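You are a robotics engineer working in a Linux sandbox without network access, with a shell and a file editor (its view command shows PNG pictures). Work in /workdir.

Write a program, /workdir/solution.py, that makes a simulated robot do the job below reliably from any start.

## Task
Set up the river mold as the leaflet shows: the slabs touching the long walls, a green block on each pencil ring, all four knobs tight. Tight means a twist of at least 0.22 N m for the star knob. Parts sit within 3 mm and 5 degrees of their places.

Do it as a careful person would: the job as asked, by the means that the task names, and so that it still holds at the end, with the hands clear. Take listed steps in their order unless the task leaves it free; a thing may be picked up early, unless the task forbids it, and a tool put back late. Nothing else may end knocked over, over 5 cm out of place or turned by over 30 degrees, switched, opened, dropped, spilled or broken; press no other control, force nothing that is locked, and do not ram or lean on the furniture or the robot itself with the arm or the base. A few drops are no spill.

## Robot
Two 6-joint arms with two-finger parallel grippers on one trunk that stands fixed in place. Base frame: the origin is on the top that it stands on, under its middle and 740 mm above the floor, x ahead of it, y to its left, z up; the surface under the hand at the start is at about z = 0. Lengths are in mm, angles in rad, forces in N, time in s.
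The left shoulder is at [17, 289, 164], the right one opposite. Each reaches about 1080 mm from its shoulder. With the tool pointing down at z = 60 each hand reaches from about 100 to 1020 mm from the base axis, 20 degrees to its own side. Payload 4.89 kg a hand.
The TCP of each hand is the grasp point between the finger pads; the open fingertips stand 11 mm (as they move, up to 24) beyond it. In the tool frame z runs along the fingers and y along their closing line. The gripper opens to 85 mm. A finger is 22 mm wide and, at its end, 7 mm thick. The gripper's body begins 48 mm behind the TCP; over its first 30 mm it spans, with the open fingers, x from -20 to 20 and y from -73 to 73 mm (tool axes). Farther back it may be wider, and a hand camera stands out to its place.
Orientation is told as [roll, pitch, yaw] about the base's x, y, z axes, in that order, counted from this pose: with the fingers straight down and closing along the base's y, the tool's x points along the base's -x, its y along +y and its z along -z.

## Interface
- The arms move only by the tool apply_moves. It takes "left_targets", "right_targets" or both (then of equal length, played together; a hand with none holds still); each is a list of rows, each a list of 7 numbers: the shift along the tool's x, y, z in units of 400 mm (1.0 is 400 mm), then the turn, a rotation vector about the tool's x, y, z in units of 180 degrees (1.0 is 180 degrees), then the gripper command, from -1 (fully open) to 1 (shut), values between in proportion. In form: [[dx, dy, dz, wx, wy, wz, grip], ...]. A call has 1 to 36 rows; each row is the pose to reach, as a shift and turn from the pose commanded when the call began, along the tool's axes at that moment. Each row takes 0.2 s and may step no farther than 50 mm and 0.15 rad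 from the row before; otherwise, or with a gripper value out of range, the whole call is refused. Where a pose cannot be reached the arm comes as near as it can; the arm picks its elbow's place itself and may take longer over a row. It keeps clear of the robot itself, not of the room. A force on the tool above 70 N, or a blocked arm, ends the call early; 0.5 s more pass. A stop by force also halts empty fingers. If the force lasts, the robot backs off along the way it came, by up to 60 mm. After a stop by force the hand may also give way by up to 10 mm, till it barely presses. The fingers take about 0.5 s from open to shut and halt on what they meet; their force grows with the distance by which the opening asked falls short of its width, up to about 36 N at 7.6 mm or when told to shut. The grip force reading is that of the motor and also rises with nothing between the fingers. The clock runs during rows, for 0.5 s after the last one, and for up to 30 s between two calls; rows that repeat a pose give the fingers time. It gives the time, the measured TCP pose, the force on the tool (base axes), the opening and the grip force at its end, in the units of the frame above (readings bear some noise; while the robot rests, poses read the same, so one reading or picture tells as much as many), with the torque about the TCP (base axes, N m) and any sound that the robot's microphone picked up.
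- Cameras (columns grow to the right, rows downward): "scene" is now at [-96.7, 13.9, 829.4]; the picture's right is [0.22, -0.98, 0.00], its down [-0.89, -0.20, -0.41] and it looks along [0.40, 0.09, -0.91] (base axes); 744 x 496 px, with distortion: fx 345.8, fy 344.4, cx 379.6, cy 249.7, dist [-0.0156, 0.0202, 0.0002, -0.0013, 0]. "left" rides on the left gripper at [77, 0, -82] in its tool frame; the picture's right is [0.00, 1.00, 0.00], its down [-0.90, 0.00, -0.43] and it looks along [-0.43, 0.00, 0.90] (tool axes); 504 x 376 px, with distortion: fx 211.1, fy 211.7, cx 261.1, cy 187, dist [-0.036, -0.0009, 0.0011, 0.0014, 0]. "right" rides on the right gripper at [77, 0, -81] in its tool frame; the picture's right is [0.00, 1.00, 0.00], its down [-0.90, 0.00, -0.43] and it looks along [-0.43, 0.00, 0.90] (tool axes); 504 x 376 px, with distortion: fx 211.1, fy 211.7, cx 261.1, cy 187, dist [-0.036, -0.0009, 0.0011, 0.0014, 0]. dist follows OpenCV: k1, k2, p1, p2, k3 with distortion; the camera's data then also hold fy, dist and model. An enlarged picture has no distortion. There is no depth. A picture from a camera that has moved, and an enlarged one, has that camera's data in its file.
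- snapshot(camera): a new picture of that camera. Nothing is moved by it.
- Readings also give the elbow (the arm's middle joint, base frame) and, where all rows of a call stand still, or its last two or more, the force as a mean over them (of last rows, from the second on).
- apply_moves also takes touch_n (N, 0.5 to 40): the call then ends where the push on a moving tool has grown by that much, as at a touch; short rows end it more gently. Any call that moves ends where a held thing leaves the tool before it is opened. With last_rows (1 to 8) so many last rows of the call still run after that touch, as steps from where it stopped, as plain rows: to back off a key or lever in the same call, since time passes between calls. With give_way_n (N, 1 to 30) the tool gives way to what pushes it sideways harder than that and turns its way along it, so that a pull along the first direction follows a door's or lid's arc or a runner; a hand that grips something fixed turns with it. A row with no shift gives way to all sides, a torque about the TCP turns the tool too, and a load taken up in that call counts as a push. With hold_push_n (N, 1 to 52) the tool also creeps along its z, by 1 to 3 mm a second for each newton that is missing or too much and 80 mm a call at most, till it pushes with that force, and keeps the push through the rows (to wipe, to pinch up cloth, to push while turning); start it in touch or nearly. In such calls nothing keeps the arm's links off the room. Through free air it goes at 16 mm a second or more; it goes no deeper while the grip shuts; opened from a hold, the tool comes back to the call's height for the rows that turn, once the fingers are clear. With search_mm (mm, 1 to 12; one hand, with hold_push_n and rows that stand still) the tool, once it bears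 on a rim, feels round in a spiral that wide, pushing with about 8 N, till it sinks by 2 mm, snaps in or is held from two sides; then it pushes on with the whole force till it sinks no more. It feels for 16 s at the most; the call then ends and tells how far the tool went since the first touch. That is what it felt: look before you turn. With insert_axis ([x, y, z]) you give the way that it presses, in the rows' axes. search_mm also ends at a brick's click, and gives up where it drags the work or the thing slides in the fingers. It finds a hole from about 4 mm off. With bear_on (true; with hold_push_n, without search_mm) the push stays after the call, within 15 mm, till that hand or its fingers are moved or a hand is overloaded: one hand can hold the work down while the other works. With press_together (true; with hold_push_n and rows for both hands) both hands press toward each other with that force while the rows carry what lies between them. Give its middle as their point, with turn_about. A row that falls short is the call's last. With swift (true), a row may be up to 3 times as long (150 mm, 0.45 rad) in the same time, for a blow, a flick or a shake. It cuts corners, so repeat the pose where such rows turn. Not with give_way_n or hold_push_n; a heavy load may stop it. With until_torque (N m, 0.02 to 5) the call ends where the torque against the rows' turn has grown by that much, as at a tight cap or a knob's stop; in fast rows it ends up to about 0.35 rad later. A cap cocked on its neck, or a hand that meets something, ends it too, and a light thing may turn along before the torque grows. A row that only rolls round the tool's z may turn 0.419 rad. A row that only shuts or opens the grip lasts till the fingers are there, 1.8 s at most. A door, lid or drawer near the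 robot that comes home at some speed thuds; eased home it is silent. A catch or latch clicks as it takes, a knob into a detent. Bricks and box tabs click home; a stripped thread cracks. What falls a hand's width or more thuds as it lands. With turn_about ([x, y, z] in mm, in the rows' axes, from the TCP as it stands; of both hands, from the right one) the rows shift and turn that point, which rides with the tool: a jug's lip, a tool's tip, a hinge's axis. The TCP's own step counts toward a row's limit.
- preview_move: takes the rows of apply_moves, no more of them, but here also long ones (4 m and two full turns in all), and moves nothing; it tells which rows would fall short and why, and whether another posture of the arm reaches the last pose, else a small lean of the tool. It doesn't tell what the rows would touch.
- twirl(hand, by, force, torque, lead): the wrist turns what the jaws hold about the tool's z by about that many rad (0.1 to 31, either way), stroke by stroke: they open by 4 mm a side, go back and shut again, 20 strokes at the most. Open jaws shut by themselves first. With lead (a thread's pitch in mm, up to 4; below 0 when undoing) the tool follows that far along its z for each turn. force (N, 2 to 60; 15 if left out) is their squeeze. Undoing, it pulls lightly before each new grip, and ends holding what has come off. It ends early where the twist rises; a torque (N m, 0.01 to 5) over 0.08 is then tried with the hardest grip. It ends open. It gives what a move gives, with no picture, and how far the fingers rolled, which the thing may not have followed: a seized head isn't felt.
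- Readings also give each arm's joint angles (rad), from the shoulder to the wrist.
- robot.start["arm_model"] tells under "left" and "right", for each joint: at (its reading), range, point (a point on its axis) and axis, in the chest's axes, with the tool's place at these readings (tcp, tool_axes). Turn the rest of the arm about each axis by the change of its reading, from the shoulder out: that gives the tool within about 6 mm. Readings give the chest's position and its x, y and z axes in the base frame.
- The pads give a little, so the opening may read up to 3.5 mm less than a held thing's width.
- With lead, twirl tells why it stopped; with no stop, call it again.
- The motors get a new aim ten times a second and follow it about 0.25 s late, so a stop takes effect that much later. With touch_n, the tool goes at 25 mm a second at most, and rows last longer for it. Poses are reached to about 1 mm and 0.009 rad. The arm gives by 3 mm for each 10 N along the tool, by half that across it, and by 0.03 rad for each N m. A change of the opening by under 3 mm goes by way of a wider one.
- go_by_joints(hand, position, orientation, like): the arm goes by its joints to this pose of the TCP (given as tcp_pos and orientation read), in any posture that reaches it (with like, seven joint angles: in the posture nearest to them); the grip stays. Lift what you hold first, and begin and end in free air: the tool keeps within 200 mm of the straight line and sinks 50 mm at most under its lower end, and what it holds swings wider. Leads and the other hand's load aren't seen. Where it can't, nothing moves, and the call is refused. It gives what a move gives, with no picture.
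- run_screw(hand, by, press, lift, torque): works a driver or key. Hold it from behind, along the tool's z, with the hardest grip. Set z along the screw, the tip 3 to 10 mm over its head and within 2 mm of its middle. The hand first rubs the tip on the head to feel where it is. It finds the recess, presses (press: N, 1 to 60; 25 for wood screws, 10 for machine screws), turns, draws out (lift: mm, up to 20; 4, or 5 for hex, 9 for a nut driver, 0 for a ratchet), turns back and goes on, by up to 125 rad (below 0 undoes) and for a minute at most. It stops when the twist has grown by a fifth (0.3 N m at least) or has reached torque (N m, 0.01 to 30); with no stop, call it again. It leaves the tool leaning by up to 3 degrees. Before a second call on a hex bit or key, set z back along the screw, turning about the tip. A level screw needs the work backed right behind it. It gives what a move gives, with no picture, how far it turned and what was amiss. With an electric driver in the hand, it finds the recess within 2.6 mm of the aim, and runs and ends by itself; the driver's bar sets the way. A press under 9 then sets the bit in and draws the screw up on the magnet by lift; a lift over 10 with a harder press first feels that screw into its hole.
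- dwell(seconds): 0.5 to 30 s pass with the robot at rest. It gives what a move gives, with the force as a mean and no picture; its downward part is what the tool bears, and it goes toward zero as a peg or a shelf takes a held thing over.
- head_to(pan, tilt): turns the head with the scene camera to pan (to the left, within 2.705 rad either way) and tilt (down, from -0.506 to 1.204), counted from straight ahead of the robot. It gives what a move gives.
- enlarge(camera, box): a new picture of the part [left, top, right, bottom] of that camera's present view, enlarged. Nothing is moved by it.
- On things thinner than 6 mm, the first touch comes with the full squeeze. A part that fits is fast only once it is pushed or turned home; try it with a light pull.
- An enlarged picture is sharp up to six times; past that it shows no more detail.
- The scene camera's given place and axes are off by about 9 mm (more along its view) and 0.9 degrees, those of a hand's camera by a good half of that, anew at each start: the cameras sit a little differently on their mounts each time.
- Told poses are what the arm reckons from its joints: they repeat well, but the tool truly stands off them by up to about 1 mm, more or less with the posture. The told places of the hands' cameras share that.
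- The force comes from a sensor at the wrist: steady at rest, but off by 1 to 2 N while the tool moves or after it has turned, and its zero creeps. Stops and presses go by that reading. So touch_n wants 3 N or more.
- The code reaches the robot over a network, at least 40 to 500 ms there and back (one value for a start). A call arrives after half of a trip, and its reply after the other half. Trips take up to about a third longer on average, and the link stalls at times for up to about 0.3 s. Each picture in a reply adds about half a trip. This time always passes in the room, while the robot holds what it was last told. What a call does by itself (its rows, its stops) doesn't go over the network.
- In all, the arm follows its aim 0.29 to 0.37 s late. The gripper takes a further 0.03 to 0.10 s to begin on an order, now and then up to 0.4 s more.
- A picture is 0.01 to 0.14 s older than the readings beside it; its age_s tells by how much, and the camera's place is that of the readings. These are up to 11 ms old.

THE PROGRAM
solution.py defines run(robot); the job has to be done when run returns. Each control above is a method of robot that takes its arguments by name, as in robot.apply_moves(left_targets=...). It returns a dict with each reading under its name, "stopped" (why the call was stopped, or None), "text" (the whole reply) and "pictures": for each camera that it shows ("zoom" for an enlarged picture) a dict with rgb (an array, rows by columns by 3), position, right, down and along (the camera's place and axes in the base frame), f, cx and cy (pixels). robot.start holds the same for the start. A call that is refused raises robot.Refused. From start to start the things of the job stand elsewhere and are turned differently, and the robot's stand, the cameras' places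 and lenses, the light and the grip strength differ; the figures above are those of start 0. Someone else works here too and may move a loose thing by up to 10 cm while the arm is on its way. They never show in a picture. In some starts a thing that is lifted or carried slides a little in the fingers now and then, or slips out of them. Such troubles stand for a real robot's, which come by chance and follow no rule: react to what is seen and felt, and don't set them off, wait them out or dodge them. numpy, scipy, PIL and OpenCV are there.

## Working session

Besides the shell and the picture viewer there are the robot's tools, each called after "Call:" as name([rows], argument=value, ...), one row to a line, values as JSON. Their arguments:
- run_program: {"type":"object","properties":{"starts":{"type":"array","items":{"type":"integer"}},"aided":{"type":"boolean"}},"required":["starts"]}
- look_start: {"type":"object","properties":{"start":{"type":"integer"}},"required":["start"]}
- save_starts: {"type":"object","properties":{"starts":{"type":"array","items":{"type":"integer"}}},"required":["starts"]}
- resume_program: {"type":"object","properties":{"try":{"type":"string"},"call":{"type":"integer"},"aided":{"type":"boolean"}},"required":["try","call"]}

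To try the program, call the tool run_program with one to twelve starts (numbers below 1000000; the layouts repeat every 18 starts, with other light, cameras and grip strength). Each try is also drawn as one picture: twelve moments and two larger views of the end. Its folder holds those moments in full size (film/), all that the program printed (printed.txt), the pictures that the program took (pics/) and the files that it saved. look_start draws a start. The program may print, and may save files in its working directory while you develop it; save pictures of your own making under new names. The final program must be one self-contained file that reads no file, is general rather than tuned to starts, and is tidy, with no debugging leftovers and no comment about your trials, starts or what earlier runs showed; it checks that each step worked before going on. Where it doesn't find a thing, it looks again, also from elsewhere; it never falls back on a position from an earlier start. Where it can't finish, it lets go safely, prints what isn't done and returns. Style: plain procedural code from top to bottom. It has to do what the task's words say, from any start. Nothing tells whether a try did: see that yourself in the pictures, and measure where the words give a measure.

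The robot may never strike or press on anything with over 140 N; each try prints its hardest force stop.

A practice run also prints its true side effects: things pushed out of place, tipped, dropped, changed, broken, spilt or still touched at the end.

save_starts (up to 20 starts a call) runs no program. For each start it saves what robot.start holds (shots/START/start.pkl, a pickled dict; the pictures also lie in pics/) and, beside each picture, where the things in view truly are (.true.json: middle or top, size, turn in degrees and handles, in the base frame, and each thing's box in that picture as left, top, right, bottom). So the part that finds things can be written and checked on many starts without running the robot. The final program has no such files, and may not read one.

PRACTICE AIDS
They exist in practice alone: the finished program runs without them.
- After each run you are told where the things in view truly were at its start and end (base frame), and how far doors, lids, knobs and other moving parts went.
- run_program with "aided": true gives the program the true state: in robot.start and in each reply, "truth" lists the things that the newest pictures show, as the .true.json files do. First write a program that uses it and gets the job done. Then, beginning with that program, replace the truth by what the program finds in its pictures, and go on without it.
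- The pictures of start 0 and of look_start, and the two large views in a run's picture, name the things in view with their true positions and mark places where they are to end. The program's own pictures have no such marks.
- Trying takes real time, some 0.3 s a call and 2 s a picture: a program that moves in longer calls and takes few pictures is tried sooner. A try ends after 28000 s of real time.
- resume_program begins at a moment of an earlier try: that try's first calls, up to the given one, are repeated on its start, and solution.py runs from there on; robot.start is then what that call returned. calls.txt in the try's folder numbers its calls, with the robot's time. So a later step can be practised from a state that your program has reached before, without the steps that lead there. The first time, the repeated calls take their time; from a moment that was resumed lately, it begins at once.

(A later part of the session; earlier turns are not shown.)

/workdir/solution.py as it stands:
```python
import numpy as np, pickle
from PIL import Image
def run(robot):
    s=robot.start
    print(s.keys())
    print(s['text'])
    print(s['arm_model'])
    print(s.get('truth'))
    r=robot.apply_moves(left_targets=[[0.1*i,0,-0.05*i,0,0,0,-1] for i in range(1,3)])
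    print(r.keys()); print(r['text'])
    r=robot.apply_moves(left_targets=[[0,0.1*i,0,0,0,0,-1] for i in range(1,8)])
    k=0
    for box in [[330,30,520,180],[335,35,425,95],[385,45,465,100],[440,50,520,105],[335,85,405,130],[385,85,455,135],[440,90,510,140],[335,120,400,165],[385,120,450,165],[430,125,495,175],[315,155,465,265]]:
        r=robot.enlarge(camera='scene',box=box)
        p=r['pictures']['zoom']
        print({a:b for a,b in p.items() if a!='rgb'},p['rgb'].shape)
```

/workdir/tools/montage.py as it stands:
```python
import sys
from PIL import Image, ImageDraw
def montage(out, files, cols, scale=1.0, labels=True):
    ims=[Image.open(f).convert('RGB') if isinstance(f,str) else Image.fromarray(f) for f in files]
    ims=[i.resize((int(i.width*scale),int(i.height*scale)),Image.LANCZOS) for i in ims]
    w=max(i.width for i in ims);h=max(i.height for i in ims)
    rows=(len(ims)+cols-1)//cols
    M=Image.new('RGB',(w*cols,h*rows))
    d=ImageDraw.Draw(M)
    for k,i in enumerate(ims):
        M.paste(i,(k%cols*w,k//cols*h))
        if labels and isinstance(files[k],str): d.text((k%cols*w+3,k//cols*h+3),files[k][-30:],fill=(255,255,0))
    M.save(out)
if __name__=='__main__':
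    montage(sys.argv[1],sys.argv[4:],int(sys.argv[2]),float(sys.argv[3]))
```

View /workdir/tmp/m1.png

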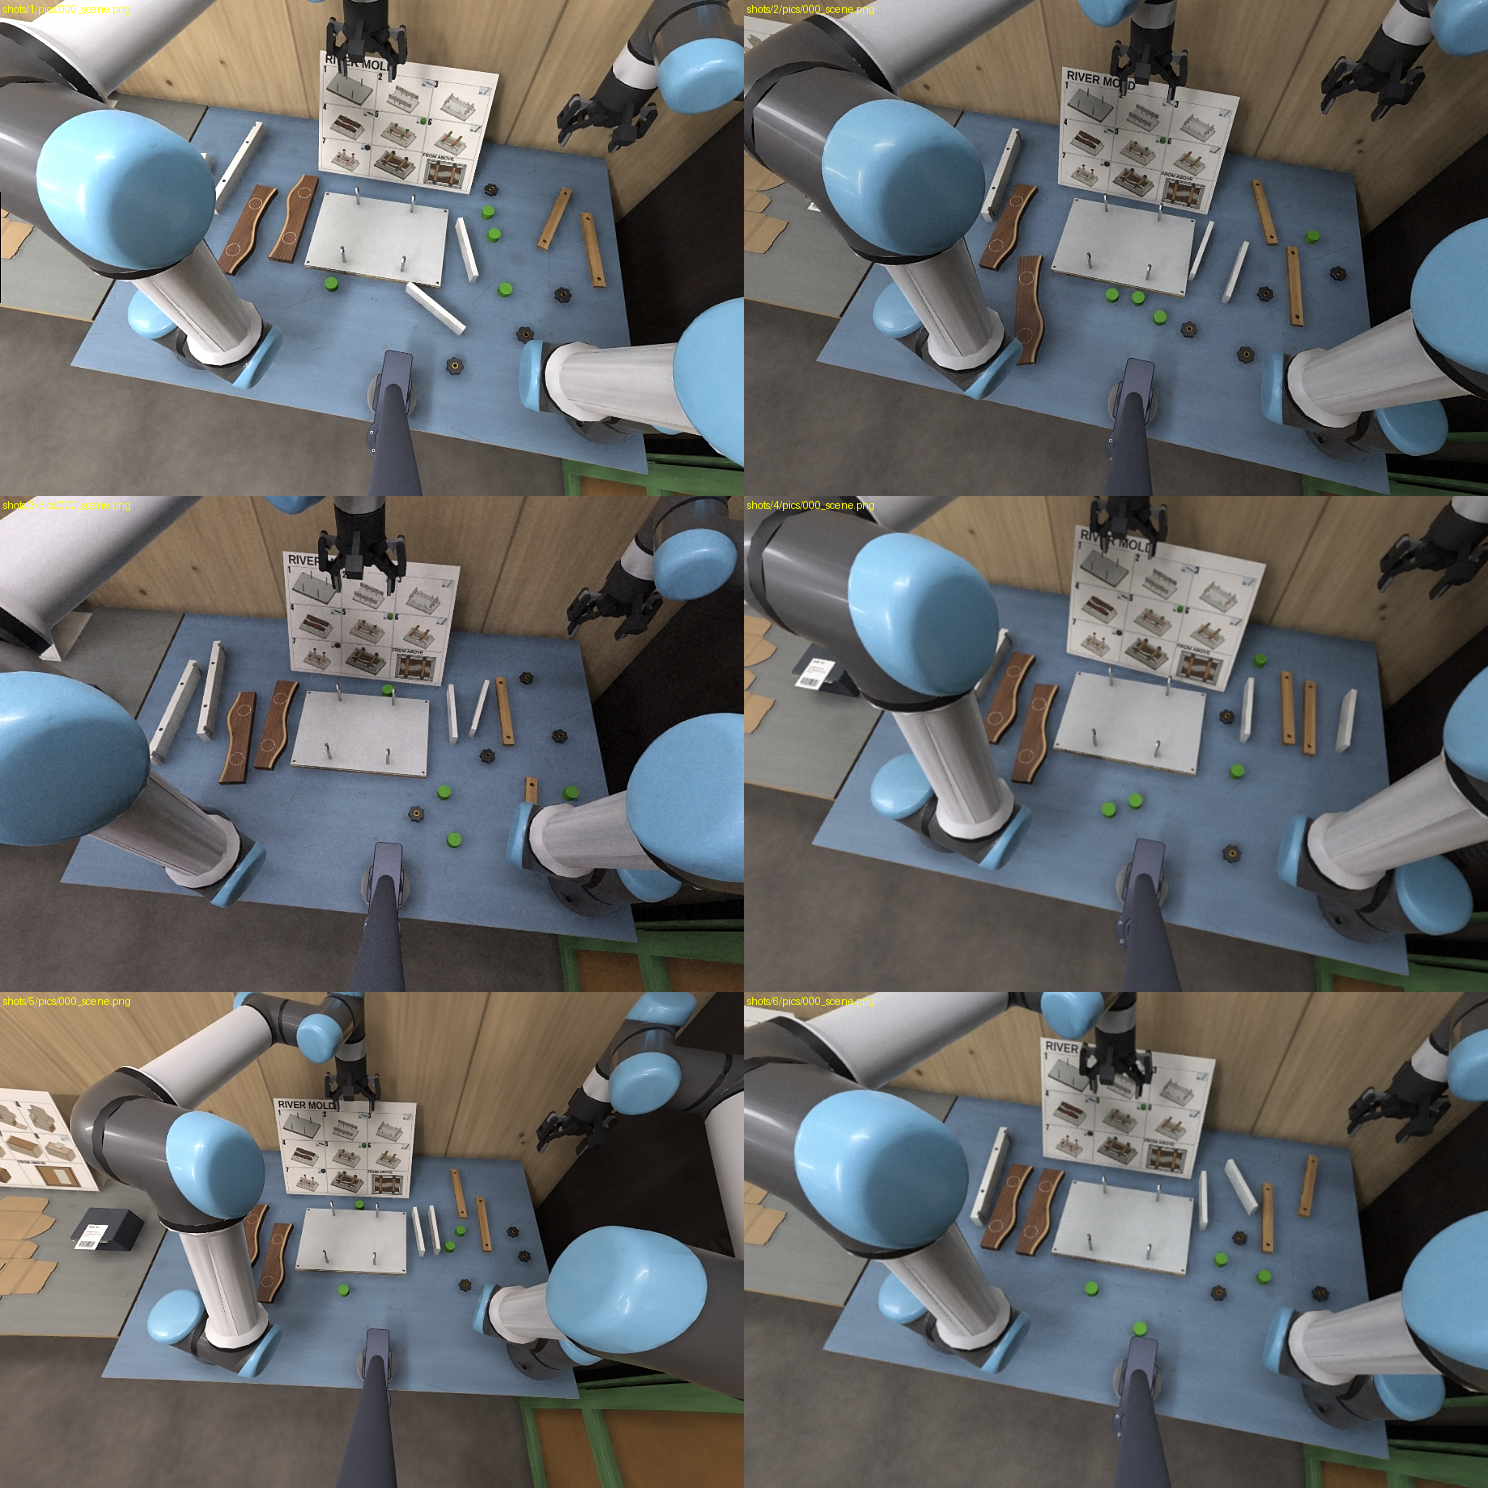

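View /workdir/tmp/m2.png

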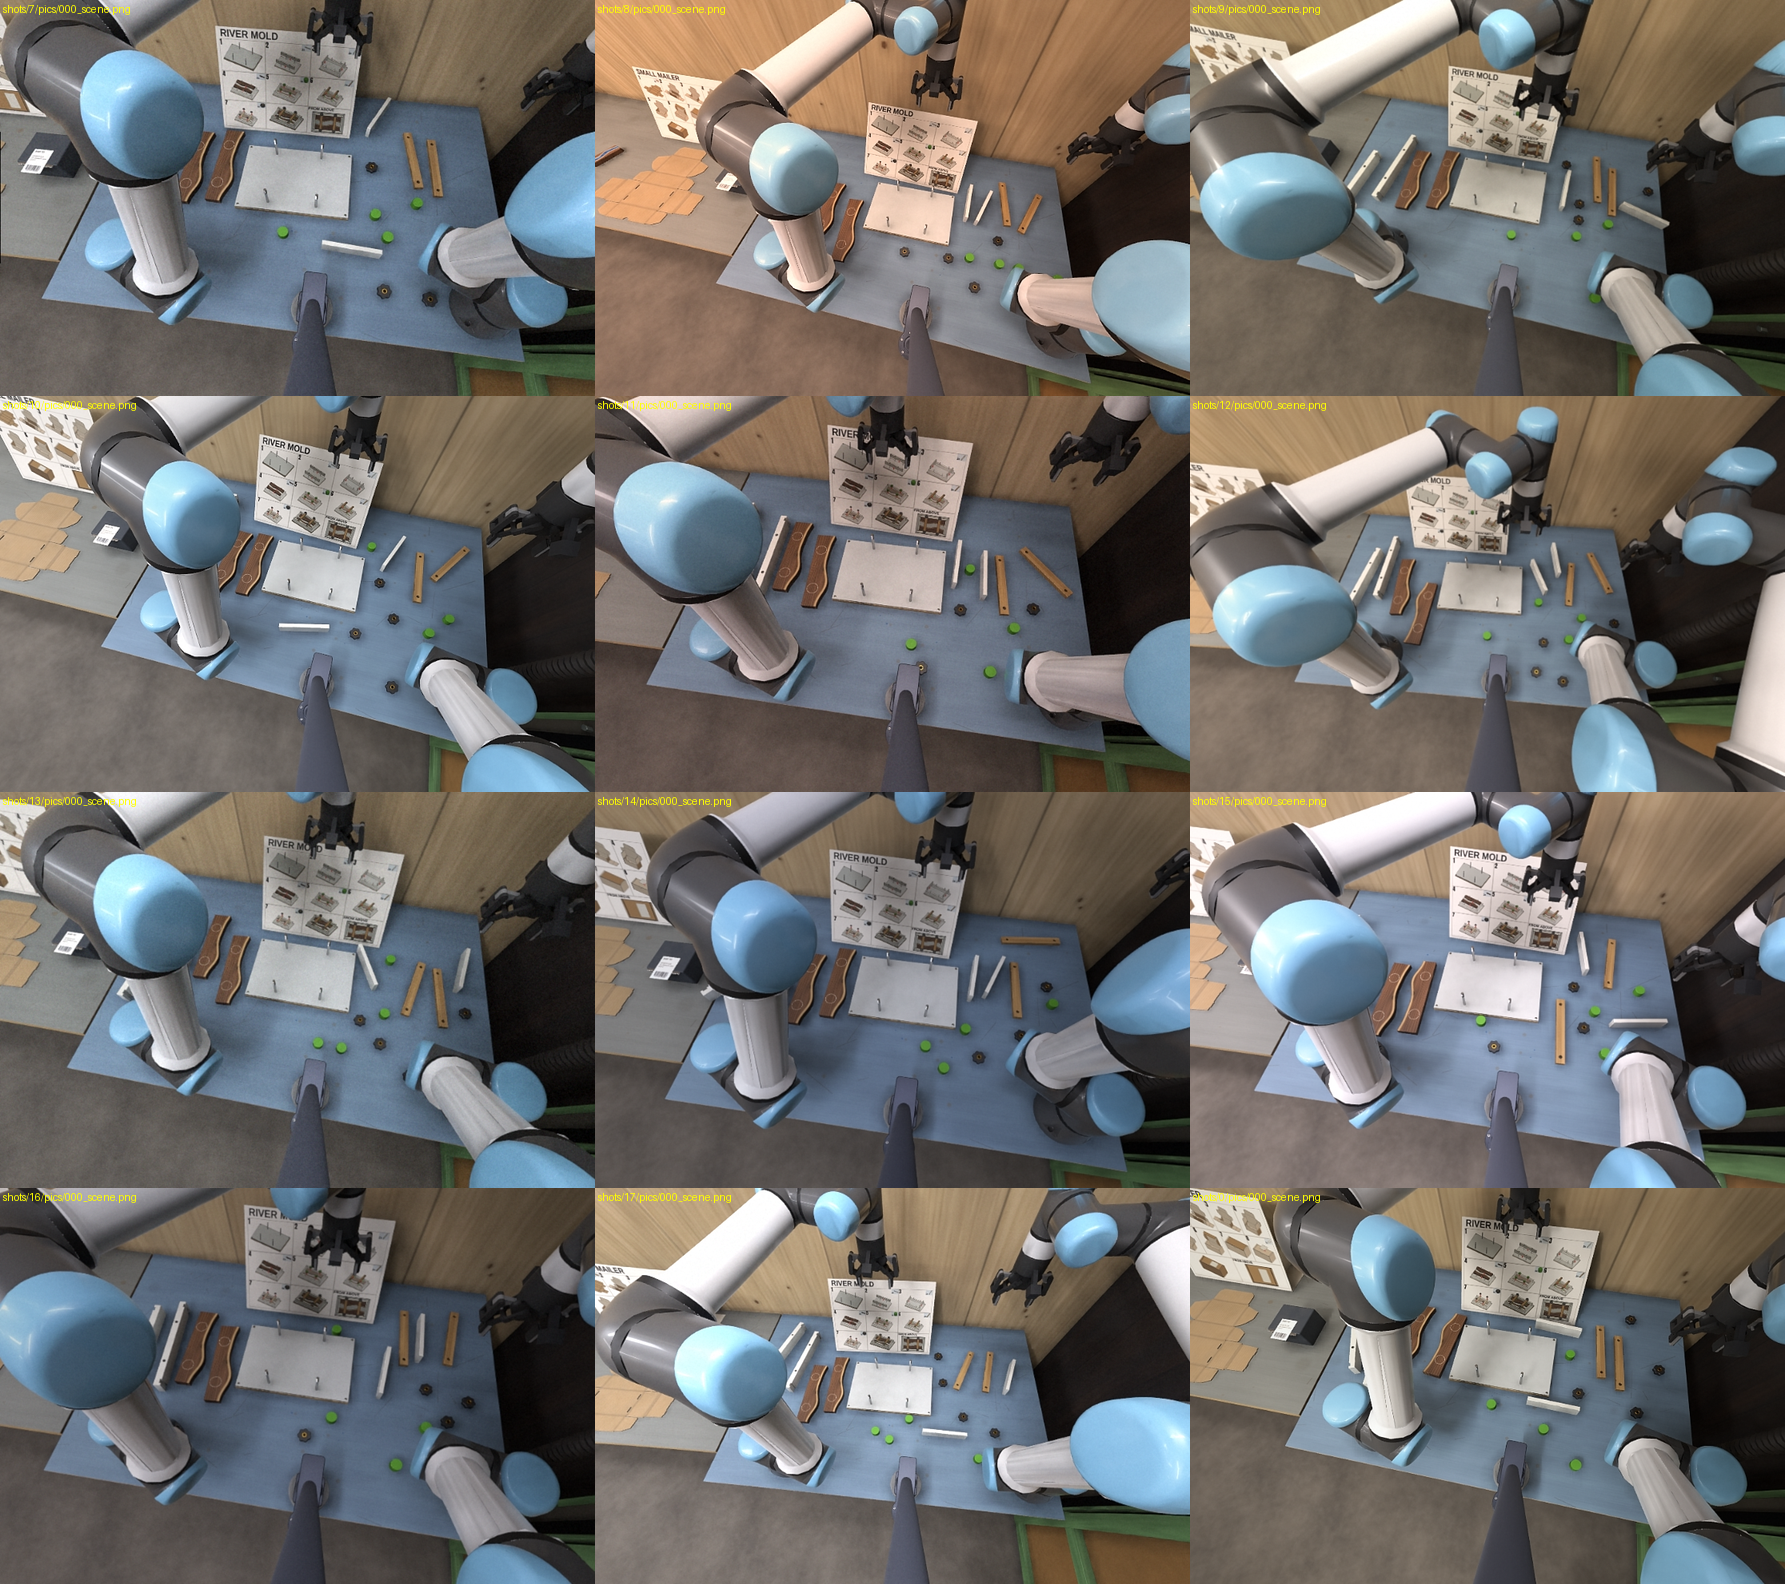

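```bash
cd /workdir; cat > tools/xlib.py <<'E'
import numpy as np, pickle, time
from scipy.spatial.transform import Rotation as Rot
R0=np.diag([-1.,1,-1])
LOG=[]
class S: pass
def pose_of(r,h):
    T=np.eye(4); T[:3,:3]=Rot.from_euler('xyz',r[h+'_orientation']).as_matrix()@R0; T[:3,3]=r[h+'_tcp_pos']; return T
def down(x,y,z,yaw=0,pitch=0,roll=0):
    T=np.eye(4); T[:3,:3]=Rot.from_euler('xyz',np.radians([roll,pitch,yaw])).as_matrix()@R0; T[:3,3]=x,y,z; return T
def init(robot):
    S.robot=robot; S.r=robot.start; S.grip={'left':-1,'right':-1}
def rows_to(A,B,g,step=45,astep=0.14):
    D=np.linalg.inv(A)@B; w=Rot.from_matrix(D[:3,:3]).as_rotvec(); d=D[:3,3]
    n=int(max(1,np.ceil(np.linalg.norm(d)/step),np.ceil(np.linalg.norm(w)/astep)))
    return [[*(d*k/n/400),*(w*k/n/np.pi),g] for k in range(1,n+1)]
def move(h,T,grip=None,step=45,say=True,**kw):
    if grip is not None: S.grip[h]=grip
    rows=rows_to(pose_of(S.r,h),T,S.grip[h],step)
    S.r=S.robot.apply_moves(**{h+'_targets':[[float(v) for v in r] for r in rows]},**kw)
    P=pose_of(S.r,h)
    if say: print(h,'t',S.r['clock'],'at',P[:3,3],'err',np.round(P[:3,3]-T[:3,3],2),np.round(Rot.from_matrix(P[:3,:3]@T[:3,:3].T).as_rotvec(),4),S.r['stopped'],S.r[h+'_wrist_force'],S.r[h+'_grip_width'])
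    return S.r
def keep(tag,r,cam):
    p=r['pictures'][cam]
    LOG.append(dict(tag=tag,pic=dict(p),r={k:v for k,v in r.items() if k!='pictures'}))
    return p
def snap(cam,tag=''):
    r=S.robot.snapshot(camera=cam); return keep(tag,dict(S.r,**r),cam)
def project(p,X):
    X=np.atleast_2d(X)-p['position']; z=X@p['along']; x=X@p['right']/z; y=X@p['down']/z
    if 'dist' in p:
        k1,k2,p1,p2,k3=p['dist']; r2=x*x+y*y; f=1+k1*r2+k2*r2*r2+k3*r2**3
        x,y=x*f+2*p1*x*y+p2*(r2+2*x*x),y*f+p1*(r2+2*y*y)+2*p2*x*y
    return np.c_[p['f']*x+p['cx'],p.get('fy',p['f'])*y+p['cy']]
def zoom(cam,base,X,k,tag=''):
    H,W=base['rgb'].shape[:2]
    u,v=project(base,X)[0]; w,h=W/k/2,H/k/2
    u=np.clip(u,w,W-w); v=np.clip(v,h,H-h)
    r=S.robot.enlarge(camera=cam,box=[int(u-w),int(v-h),int(u+w),int(v+h)])
    return keep(tag,dict(S.r,**r),'zoom')
def dump():
    pickle.dump(LOG,open('log.pkl','wb'))
E
cat tools/xlib.py - > solution.py <<'E'
def run(robot):
    init(robot)
    t0=time.time()
    try:
        r=move('left',down(450,100,330))
        print(r['pictures'], type(r['pictures']))
        r=robot.snapshot(camera='left'); print(r.keys(), r['text'])
        for T in [down(370,75,200,0),down(370,75,200,90),down(370,75,200,-90),down(350,75,230,-140)]:
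            if abs(T[0,1]+1)<.01 or abs(T[0,1]-1)<.01: move('left',down(370,75,200,0))
            move('left',T); move('left',T); move('left',T)
            b=snap('left','plate')
        s=snap('scene')
        zoom('scene',s,[350,75,300],4,'grip')
        move('left',down(370,75,200,-90))
        zoom('scene',s,[370,75,270],4,'grip')
        move('left',down(370,75,130,0))
        b=snap('left','plate')
        zoom('left',b,[290,135,60],3,'stud')
        zoom('left',b,[460,135,60],5,'stud')
        move('left',down(390,302,130,0))
        move('left',down(390,302,130,90)); b=snap('left','slab')
        move('left',down(404,417,130,90)); b=snap('left','slab')
        move('left',down(327,560,130,95)); b=snap('left','lw')
        zoom('left',b,[327-135,514-12,40],5,'lwend')
        zoom('left',b,[327+70,514+6,44],6,'lwhole')
        move('left',down(327+135,514+12+60,90,95)); b=snap('left','lw')
        zoom('left',b,[327+135,514+12,40],5,'lwend')
        move('left',down(327,514,90,5)); b=snap('left','lw')
        zoom('left',b,[327-70,514-6,44],6,'lwhole')
        move('right',down(428,-290,80,0)); b=snap('right','bar')
        zoom('right',b,[428-85,-295,14],6,'barhole')
        move('right',down(419+60,-416,60,0)); b=snap('right','knob')
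        zoom('right',b,[419,-416,14],5,'knob')
        move('right',down(419-60,-416,60,0,-20)); b=snap('right','knob')
        zoom('right',b,[419,-416,10],6,'knob')
        zoom('right',b,[609,-326,10],6,'knob')
        move('right',down(400,-126,90,0)); b=snap('right','block')
        zoom('right',b,[422,-126,12],6,'block')
        move('left',down(350,150,200,0))
        move('right',down(350,-150,200,90))
        move('right',down(330,-80,330,90,-60)); b=snap('right','hand')
        zoom('right',b,[330,150,270],2,'hand')
        move('left',down(350,150,200,90))
        zoom('right',b,[350,150,270],2,'hand')
        move('right',down(330,-80,330,165,-60)); b=snap('right','mast')
    finally:
        dump(); print(time.time()-t0)
E
python3 - <<'E'
import pickle,numpy as np,sys
sys.path.insert(0,'tools')
from xlib import *
for s in range(8):
    d=pickle.load(open(f'shots/{s}/start.pkl','rb'))
    for h in ['left','right']:
        p=d['pictures'][h]; C=np.eye(4); C[:3,:3]=np.c_[p['right'],p['down'],p['along']]; C[:3,3]=p['position']
        M=np.linalg.inv(pose_of(d,h))@C
        print(s,h,np.round(M[:3,3],2),np.round(M[:3,2],4),np.round(M[:3,0],4),p['f'],p['cx'],p['cy'],p['dist'])
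E
```

```text
0 left [ 77.1   0.7 -82.8] [-4.304e-01 -3.000e-04  9.026e-01] [-2.e-04  1.e+00  3.e-04] 211.1 261.1 187.0 [-0.036  -0.0009  0.0011  0.0014  0.    ]
0 right [ 76.3   -0.35 -81.8 ] [-0.4303 -0.0012  0.9027] [-1.9e-03  1.0e+00  4.0e-04] 211.1 261.1 187.0 [-0.036  -0.0009  0.0011  0.0014  0.    ]
1 left [ 76.76   0.55 -82.65] [-0.4321 -0.001   0.9018] [-1.0e-04  1.0e+00  1.1e-03] 211.1 261.1 187.0 [-0.036  -0.0009  0.0011  0.0014  0.    ]
1 right [ 76.7  -0.6 -81.8] [-4.316e-01 -1.000e-04  9.021e-01] [1.2e-03 1.0e+00 6.0e-04] 211.1 261.1 187.0 [-0.036  -0.0009  0.0011  0.0014  0.    ]
2 left [ 78.1  -0.3 -82.2] [-4.314e-01  5.000e-04  9.022e-01] [ 1.e-04  1.e+00 -4.e-04] 211.1 261.1 187.0 [-0.036  -0.0009  0.0011  0.0014  0.    ]
2 right [ 76.5    0.39 -82.1 ] [-4.315e-01  4.000e-04  9.021e-01] [-0.001  1.    -0.001] 211.1 261.1 187.0 [-0.036  -0.0009  0.0011  0.0014  0.    ]
3 left [ 77.3   -0.15 -82.9 ] [-4.314e-01  4.000e-04  9.021e-01] [ 7.e-04  1.e+00 -1.e-04] 211.1 261.1 187.0 [-0.036  -0.0009  0.0011  0.0014  0.    ]
3 right [ 76.4    0.51 -81.9 ] [-4.320e-01  3.000e-04  9.019e-01] [ 1.e-04  1.e+00 -4.e-04] 211.1 261.1 187.0 [-0.036  -0.0009  0.0011  0.0014  0.    ]
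4 left [ 76.8  -0.5 -82.4] [-0.4301 -0.0011  0.9027] [-7.e-04  1.e+00  1.e-03] 211.1 261.1 187.0 [-0.036  -0.0009  0.0011  0.0014  0.    ]
4 right [ 77.14   0.42 -81.75] [-0.4294 -0.0021  0.9032] [-0.0015  1.      0.0016] 211.1 261.1 187.0 [-0.036  -0.0009  0.0011  0.0014  0.    ]
5 left [ 76.5  -0.4 -82.7] [-0.4317  0.001   0.902 ] [ 1.4e-03  1.0e+00 -4.0e-04] 211.1 261.1 187.0 [-0.036  -0.0009  0.0011  0.0014  0.    ]
5 right [ 77.64  -0.12 -81.86] [-4.307e-01  7.000e-04  9.026e-01] [ 0.0019  1.     -0.    ] 211.1 261.1 187.0 [-0.036  -0.0009  0.0011  0.0014  0.    ]
6 left [ 76.8    0.45 -82.6 ] [-0.4297 -0.0015  0.903 ] [2.0e-04 1.0e+00 1.7e-03] 211.1 261.1 187.0 [-0.036  -0.0009  0.0011  0.0014  0.    ]
6 right [ 76.9   -0.81 -81.8 ] [-4.308e-01 -4.000e-04  9.024e-01] [6.e-04 1.e+00 8.e-04] 211.1 261.1 187.0 [-0.036  -0.0009  0.0011  0.0014  0.    ]
7 left [ 77.1   -0.45 -82.4 ] [-0.4302 -0.0013  0.9028] [-7.0e-04  1.0e+00  1.1e-03] 211.1 261.1 187.0 [-0.036  -0.0009  0.0011  0.0014  0.    ]
7 right [ 76.94   0.44 -81.56] [-4.293e-01 -3.000e-04  9.032e-01] [-2.e-04  1.e+00  3.e-04] 211.1 261.1 187.0 [-0.036  -0.0009  0.0011  0.0014  0.    ]
```

Call:
run_program(starts=[0], aided=true)

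```text
start 0: the program ran to its end; ended at 78 s after 65 calls; force stops 0; side effects: pressed on door spring gear with the arm or base; picture: runs/003_start0/film.png
truly, at the start (base frame, mm): walnut slab middle [390.0, 302.0, 10.0], turned 173.0 degrees; long wall middle [327.0, 514.0, 22.0], turned 5.0 degrees; short wall middle [519.0, -74.0, 22.0], turned -5.0 degrees; clamp bar middle [428.0, -290.0, 7.0], turned -87.0 degrees; walnut slab middle [404.0, 417.0, 10.0], turned -5.0 degrees; long wall middle [365.0, 621.0, 22.0], turned -160.0 degrees; short wall middle [225.0, -88.0, 22.0], turned 178.0 degrees; clamp bar middle [461.0, -228.0, 7.0], turned 94.0 degrees; hold-down block middle [196.0, 98.0, 12.0], turned 43.0 degrees; hold-down block middle [61.0, -174.0, 12.0], turned -98.0 degrees; hold-down block middle [147.0, -72.0, 12.0], turned 17.0 degrees; hold-down block middle [422.0, -126.0, 12.0], turned -45.0 degrees; star knob middle [419.0, -416.0, 10.0], turned -16.0 degrees; star knob middle [254.0, -344.0, 10.0], turned 71.0 degrees; star knob middle [609.0, -326.0, 10.0], turned 14.0 degrees; star knob middle [285.0, -165.0, 10.0], turned 122.0 degrees
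truly, at the end (base frame, mm): walnut slab middle [390.0, 302.0, 10.0], turned 173.0 degrees; long wall middle [327.0, 514.0, 22.0], turned 5.0 degrees; short wall middle [519.0, -74.0, 22.0], turned -5.0 degrees; clamp bar middle [428.0, -290.0, 7.0], turned -87.0 degrees; walnut slab middle [404.0, 417.0, 10.0], turned -5.0 degrees; long wall middle [365.0, 621.0, 22.0], turned -160.0 degrees; short wall middle [225.0, -88.0, 22.0], turned 178.0 degrees; clamp bar middle [461.0, -228.0, 7.0], turned 94.0 degrees; hold-down block middle [196.0, 98.0, 12.0], turned 43.0 degrees; hold-down block middle [61.0, -174.0, 12.0], turned -98.0 degrees; hold-down block middle [147.0, -72.0, 12.0], turned 17.0 degrees; hold-down block middle [422.0, -126.0, 12.0], turned -45.0 degrees; star knob middle [419.0, -416.0, 10.0], turned -16.0 degrees; star knob middle [254.0, -344.0, 10.0], turned 71.0 degrees; star knob middle [609.0, -326.0, 10.0], turned 14.0 degrees; star knob middle [285.0, -165.0, 10.0], turned 122.0 degrees
369.6  75.  200. ] err [-0.4  0.   0. ] [-0.002  -0.002   0.0018] None [1.2, 2.2, 0.8] 85.2
left t 21.7 at [370.6  75.1 200.1] err [0.6 0.1 0.1] [-0.002  -0.002   0.0018] None [1.2, 3.0, 0.7] 85.2
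left t 24.3 at [350.1  74.6 229.9] err [ 0.1 -0.4 -0.1] [ 0.      0.     -0.0005] None [1.3, 2.1, 1.2] 85.2
left t 25.4 at [350.2  75.1 230.2] err [0.2 0.1 0.2] [0.     0.     0.0015] None [1.1, 2.9, 1.9] 85.2
left t 26.4 at [350.1  75.7 230.6] err [0.1 0.7 0.6] [ 0.      0.     -0.0065] None [1.1, 2.5, 1.3] 85.2
left t 29.6 at [369.7  74.7 199.4] err [-0.3 -0.3 -0.6] [0.003  0.009  0.0018] None [1.2, 2.3, 2.0] 85.2
left t 33.1 at [369.9  75.1 129.9] err [-0.1  0.1 -0.1] [0.003 0.    0.002] None [0.1, 0.4, 0.3] 85.2
left t 36.1 at [390.3 301.8 129.7] err [ 0.3 -0.2 -0.3] [-0.002  0.     0.   ] None [-0.2, -0.6, -0.1] 85.2
left t 39.4 at [390.5 301.9 130.1] err [ 0.5 -0.1  0.1] [ 0.002  -0.002  -0.0038] None [-0.8, -2.4, -0.6] 85.2
left t 41.2 at [403.  417.7 130.3] err [-1.   0.7  0.3] [-0.002  -0.002   0.0022] None [-1.2, -2.9, -1.6] 85.2
left t 43.1 at [327.5 559.  128.9] err [ 0.5 -1.  -1.1] [-0.0048 -0.0024 -0.0021] None [-0.6, -2.7, -2.6] 85.2
left t 45.7 at [462.  587.2  90. ] err [0.  1.2 0. ] [ 0.0065  0.0056 -0.002 ] None [-1.2, -1.9, -1.1] 85.2
left t 49.6 at [327.7 513.5  89.7] err [ 0.7 -0.5 -0.3] [ 0.0005 -0.005   0.0087] None [0.0, -0.3, -0.9] 85.2
right t 52.3 at [ 427.9 -290.    80.7] err [-0.1  0.   0.7] [-0.002  0.002  0.002] None [0.4, -0.1, 0.1] 85.2
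right t 54.6 at [ 478.7 -417.    59.5] err [-0.3 -1.  -0.5] [0.003 0.002 0.002] None [0.4, -0.1, 0.1] 85.2
right t 57.9 at [ 442.1 -402.9   60.9] err [83.1 13.1  0.9] [0.0003 0.2061 0.0164] stopped in row 3 (right hand): the arm was blocked (forearm on something outside); the commanded pose is now the measured one [0.0, 0.2, 0.5] 85.2
right t 61.2 at [ 400.  -125.3   90.2] err [0.  0.7 0.2] [-0.004 -0.002  0.003] None [0.0, -0.1, -0.4] 85.2
left t 64.8 at [348.6 149.9 199.6] err [-1.4 -0.1 -0.4] [ 0.002 -0.002 -0.005] None [-0.4, 0.7, -0.6] 85.2
right t 68.1 at [ 350.2 -149.9  200. ] err [0.2 0.1 0. ] [ 0.005   0.002  -0.0038] None [3.0, -1.3, 1.9] 85.2
right t 70.5 at [329.3 -79.2 329.2] err [-0.7  0.8 -0.8] [-0.0072 -0.004  -0.0017] None [0.2, -0.6, 5.0] 85.2
left t 74.4 at [349.7 149.6 199.9] err [-0.3 -0.4 -0.1] [-0.002  -0.      0.0092] None [-1.7, -2.0, -1.8] 85.2
right t 77.6 at [330.5 -80.7 330.4] err [ 0.5 -0.7  0.4] [ 0.005  -0.0026  0.0027] None [0.5, -0.7, 5.8] 85.2
112.67344975471497
```

View /workdir/runs/003_start0/film.png

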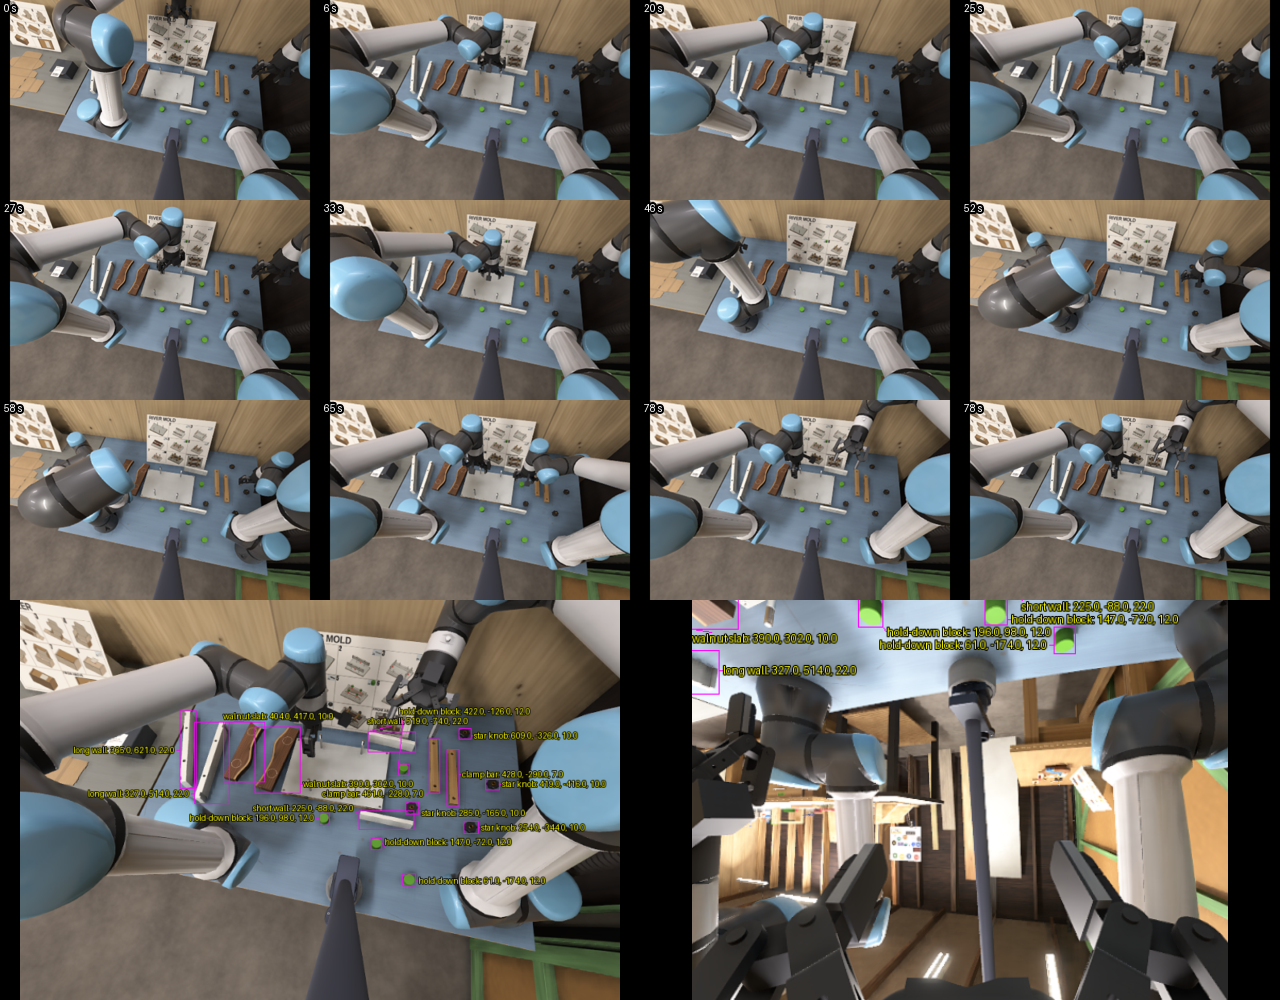

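```bash
cd /workdir; head -c 2500 runs/003_start0/printed.txt; ls runs/003_start0 runs/003_start0/pics | head -100 | tr '\n' ' '; python3 - <<'E'
import pickle,sys
sys.path.insert(0,'tools')
from montage import montage
L=pickle.load(open('runs/003_start0/log.pkl','rb'))
print([(i,l['tag'],l['pic']['rgb'].shape[:2],l['pic']['f']) for i,l in enumerate(L)])
print([(l['r']['right_joint angles'],l['r']['right_elbow']) for l in L if l['tag']=='knob'])
montage('tmp/m1.png',[l['pic']['rgb'] for l in L[:4]+L[7:15]],4)
montage('tmp/m2.png',[l['pic']['rgb'] for l in L[15:]],4)
E
```

```text
left t 1.8 at [450.1 100.2 330.2] err [0.1 0.2 0.2] [ 0.    -0.003  0.002] None [-0.3, 0.0, -0.1] 85.2
{} <class 'dict'>
dict_keys(['stopped', 'text', 'taken', 'truth', 'pictures']) taken
left t 3.8 at [368.8  74.7 200.3] err [-1.2 -0.3  0.3] [0.002 0.    0.002] None [-0.6, -0.3, 0.2] 85.2
left t 4.8 at [370.3  74.7 199.5] err [ 0.3 -0.3 -0.5] [0. 0. 0.] None [-0.6, 0.1, -0.1] 85.2
left t 5.9 at [370.3  75.  200.5] err [0.3 0.  0.5] [0. 0. 0.] None [-0.3, -0.1, 0.1] 85.2
left t 7.3 at [370.3  75.  200.5] err [0.3 0.  0.5] [0. 0. 0.] None [-0.2, -0.5, 0.4] 85.2
left t 10.6 at [370.1  75.4 199.1] err [ 0.1  0.4 -0.9] [ 0.      0.002  -0.0048] None [-0.6, -2.0, -2.9] 85.2
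left t 11.6 at [370.1  75.4 200.1] err [0.1 0.4 0.1] [-0.      0.002   0.0022] None [-0.6, -2.3, -1.6] 85.2
left t 12.7 at [370.2  74.5 200. ] err [ 0.2 -0.5  0. ] [-0.      0.002   0.0022] None [-0.5, -2.6, -1.8] 85.2
left t 16.3 at [369.7  75.1 199.6] err [-0.3  0.1 -0.4] [ 0.     0.    -0.005] None [-0.4, -0.5, -0.7] 85.2
left t 19.6 at [369.6  75.  200. ] err [-0.4  0.   0. ] [-0.002  -0.004   0.0018] None [1.1, 2.1, 0.6] 85.2
left t 20.6 at [369.6  75.  200. ] err [-0.4  0.   0. ] [-0.002  -0.002   0.0018] None [1.2, 2.2, 0.8] 85.2
left t 21.7 at [370.6  75.1 200.1] err [0.6 0.1 0.1] [-0.002  -0.002   0.0018] None [1.2, 3.0, 0.7] 85.2
left t 24.3 at [350.1  74.6 229.9] err [ 0.1 -0.4 -0.1] [ 0.      0.     -0.0005] None [1.3, 2.1, 1.2] 85.2
left t 25.4 at [350.2  75.1 230.2] err [0.2 0.1 0.2] [0.     0.     0.0015] None [1.1, 2.9, 1.9] 85.2
left t 26.4 at [350.1  75.7 230.6] err [0.1 0.7 0.6] [ 0.      0.     -0.0065] None [1.1, 2.5, 1.3] 85.2
left t 29.6 at [369.7  74.7 199.4] err [-0.3 -0.3 -0.6] [0.003  0.009  0.0018] None [1.2, 2.3, 2.0] 85.2
left t 33.1 at [369.9  75.1 129.9] err [-0.1  0.1 -0.1] [0.003 0.    0.002] None [0.1, 0.4, 0.3] 85.2
left t 36.1 at [390.3 301.8 129.7] err [ 0.3 -0.2 -0.3] [-0.002  0.     0.   ] None [-0.2, -0.6, -0.1] 85.2
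left t 39.4 at [390.5 301.9 130.1] err [ 0.5 -0.1  0.1] [ 0.002  -0.002  -0.0038] None [-0.8, -2.4, -0.6] 85.2
left t 41.2 at [403.  417.7 130.3] err [-1.   0.7  0.3] [-0.002  -0.002   0.0022] None [-1.2, -2.9, -1.6] 85.2
left t 43.1 at [327.5 559.  128.9] err [ 0.5 -1.  -1.1] [-0.0048 -0.0024 -0.0021] None [-0.6, -2.7, -2.6] 85.2
left t 45.7 at [462.  587.2  90. ] err [0.  1.2 0. ] [ 0.0065  0.0056 -0.002 ] None [-1.2, -1.9, -1.1] 85.2
left t 49.6 at [327.7 513.5  89.7] err [ 0.7 -0.5 -0.3] [ 0.0005 -0.005   0.0087] None [0.0, -0.3, -0.9runs/003_start0: calls.txt film film.png log.pkl pics printed.txt solution.py  runs/003_start0/pics: 000_left.json 000_left.png 000_right.json 000_right.png 000_scene.json 000_scene.png 002_left.json 002_left.png 007_left.json 007_left.png 013_left.json 013_left.png 019_left.json 019_left.png 024_left.json 024_left.png 025_scene.json 025_scene.png 026_zoom.json 026_zoom.png 028_zoom.json 028_zoom.png 031_left.json 031_left.png 032_zoom.json 032_zoom.png 033_zoom.json 033_zoom.png 037_left.json 037_left.png 039_left.json 039_left.png 041_left.json 041_left.png 042_zoom.json 042_zoom.png 043_zoom.json 043_zoom.png 046_left.json 046_left.png 047_zoom.json 047_zoom.png 049_left.json 049_left.png 050_zoom.json 050_zoom.png 053_right.json 053_right.png 054_zoom.json 054_zoom.png 056_right.json 056_right.png 057_zoom.json 057_zoom.png 060_right.json 060_right.png 061_zoom.json 061_zoom.png 062_zoom.json 062_zoom.png 064_right.json 064_right.png 065_zoom.json 065_zoom.png 071_right.json 071_right.png 072_zoom.json 072_zoom.png 074_zoom.json 074_zoom.png 077_right.json 077_right.png [(0, 'plate', (376, 504), 211.1), (1, 'plate', (376, 504), 211.1), (2, 'plate', (376, 504), 211.1), (3, 'plate', (376, 504), 211.1), (4, '', (496, 744), 345.8), (5, 'grip',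 (500, 744), 1378.0), (6, 'grip', (500, 744), 1378.6), (7, 'plate', (376, 504), 211.1), (8, 'stud', (376, 504), 591.2), (9, 'stud', (376, 504), 1030.7), (10, 'slab', (376, 504), 211.1), (11, 'slab', (376, 504), 211.1), (12, 'lw', (376, 504), 211.1), (13, 'lwend', (376, 504), 956.0), (14, 'lwhole', (376, 504), 1222.5), (15, 'lw', (376, 504), 211.1), (16, 'lwend', (376, 504), 1039.9), (17, 'lw', (376, 504), 211.1), (18, 'lwhole', (376, 504), 1248.6), (19, 'bar', (376, 504), 211.1), (20, 'barhole', (376, 504), 1226.8), (21, 'knob', (376, 504), 211.1), (22, 'knob', (376, 504), 1039.9), (23, 'knob', (376, 504), 211.1), (24, 'knob', (376, 504), 1256.4), (25, 'knob', (376, 504), 1193.3), (26, 'block', (376, 504), 211.1), (27, 'block', (376, 504), 1260.2), (28, 'hand', (376, 504), 211.1), (29, 'hand', (376, 504), 412.4), (30, 'hand', (376, 504), 412.2), (31, 'mast', (376, 504), 211.1)]
[([-0.319, 0.068, 0.0, 2.321, 2.388, 1.569, -0.321], [90.0, -422.0, 587.8]), ([-0.319, 0.068, 0.0, 2.321, 2.388, 1.569, -0.321], [90.0, -422.0, 587.8]), ([-0.347, -0.068, 0.0, 2.513, 2.578, 1.52, -0.36], [35.0, -404.1, 588.0]), ([-0.347, -0.068, 0.0, 2.513, 2.578, 1.52, -0.36], [35.0, -404.1, 588.0]), ([-0.347, -0.068, 0.0, 2.513, 2.578, 1.52, -0.36], [35.0, -404.1, 588.0])]
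```

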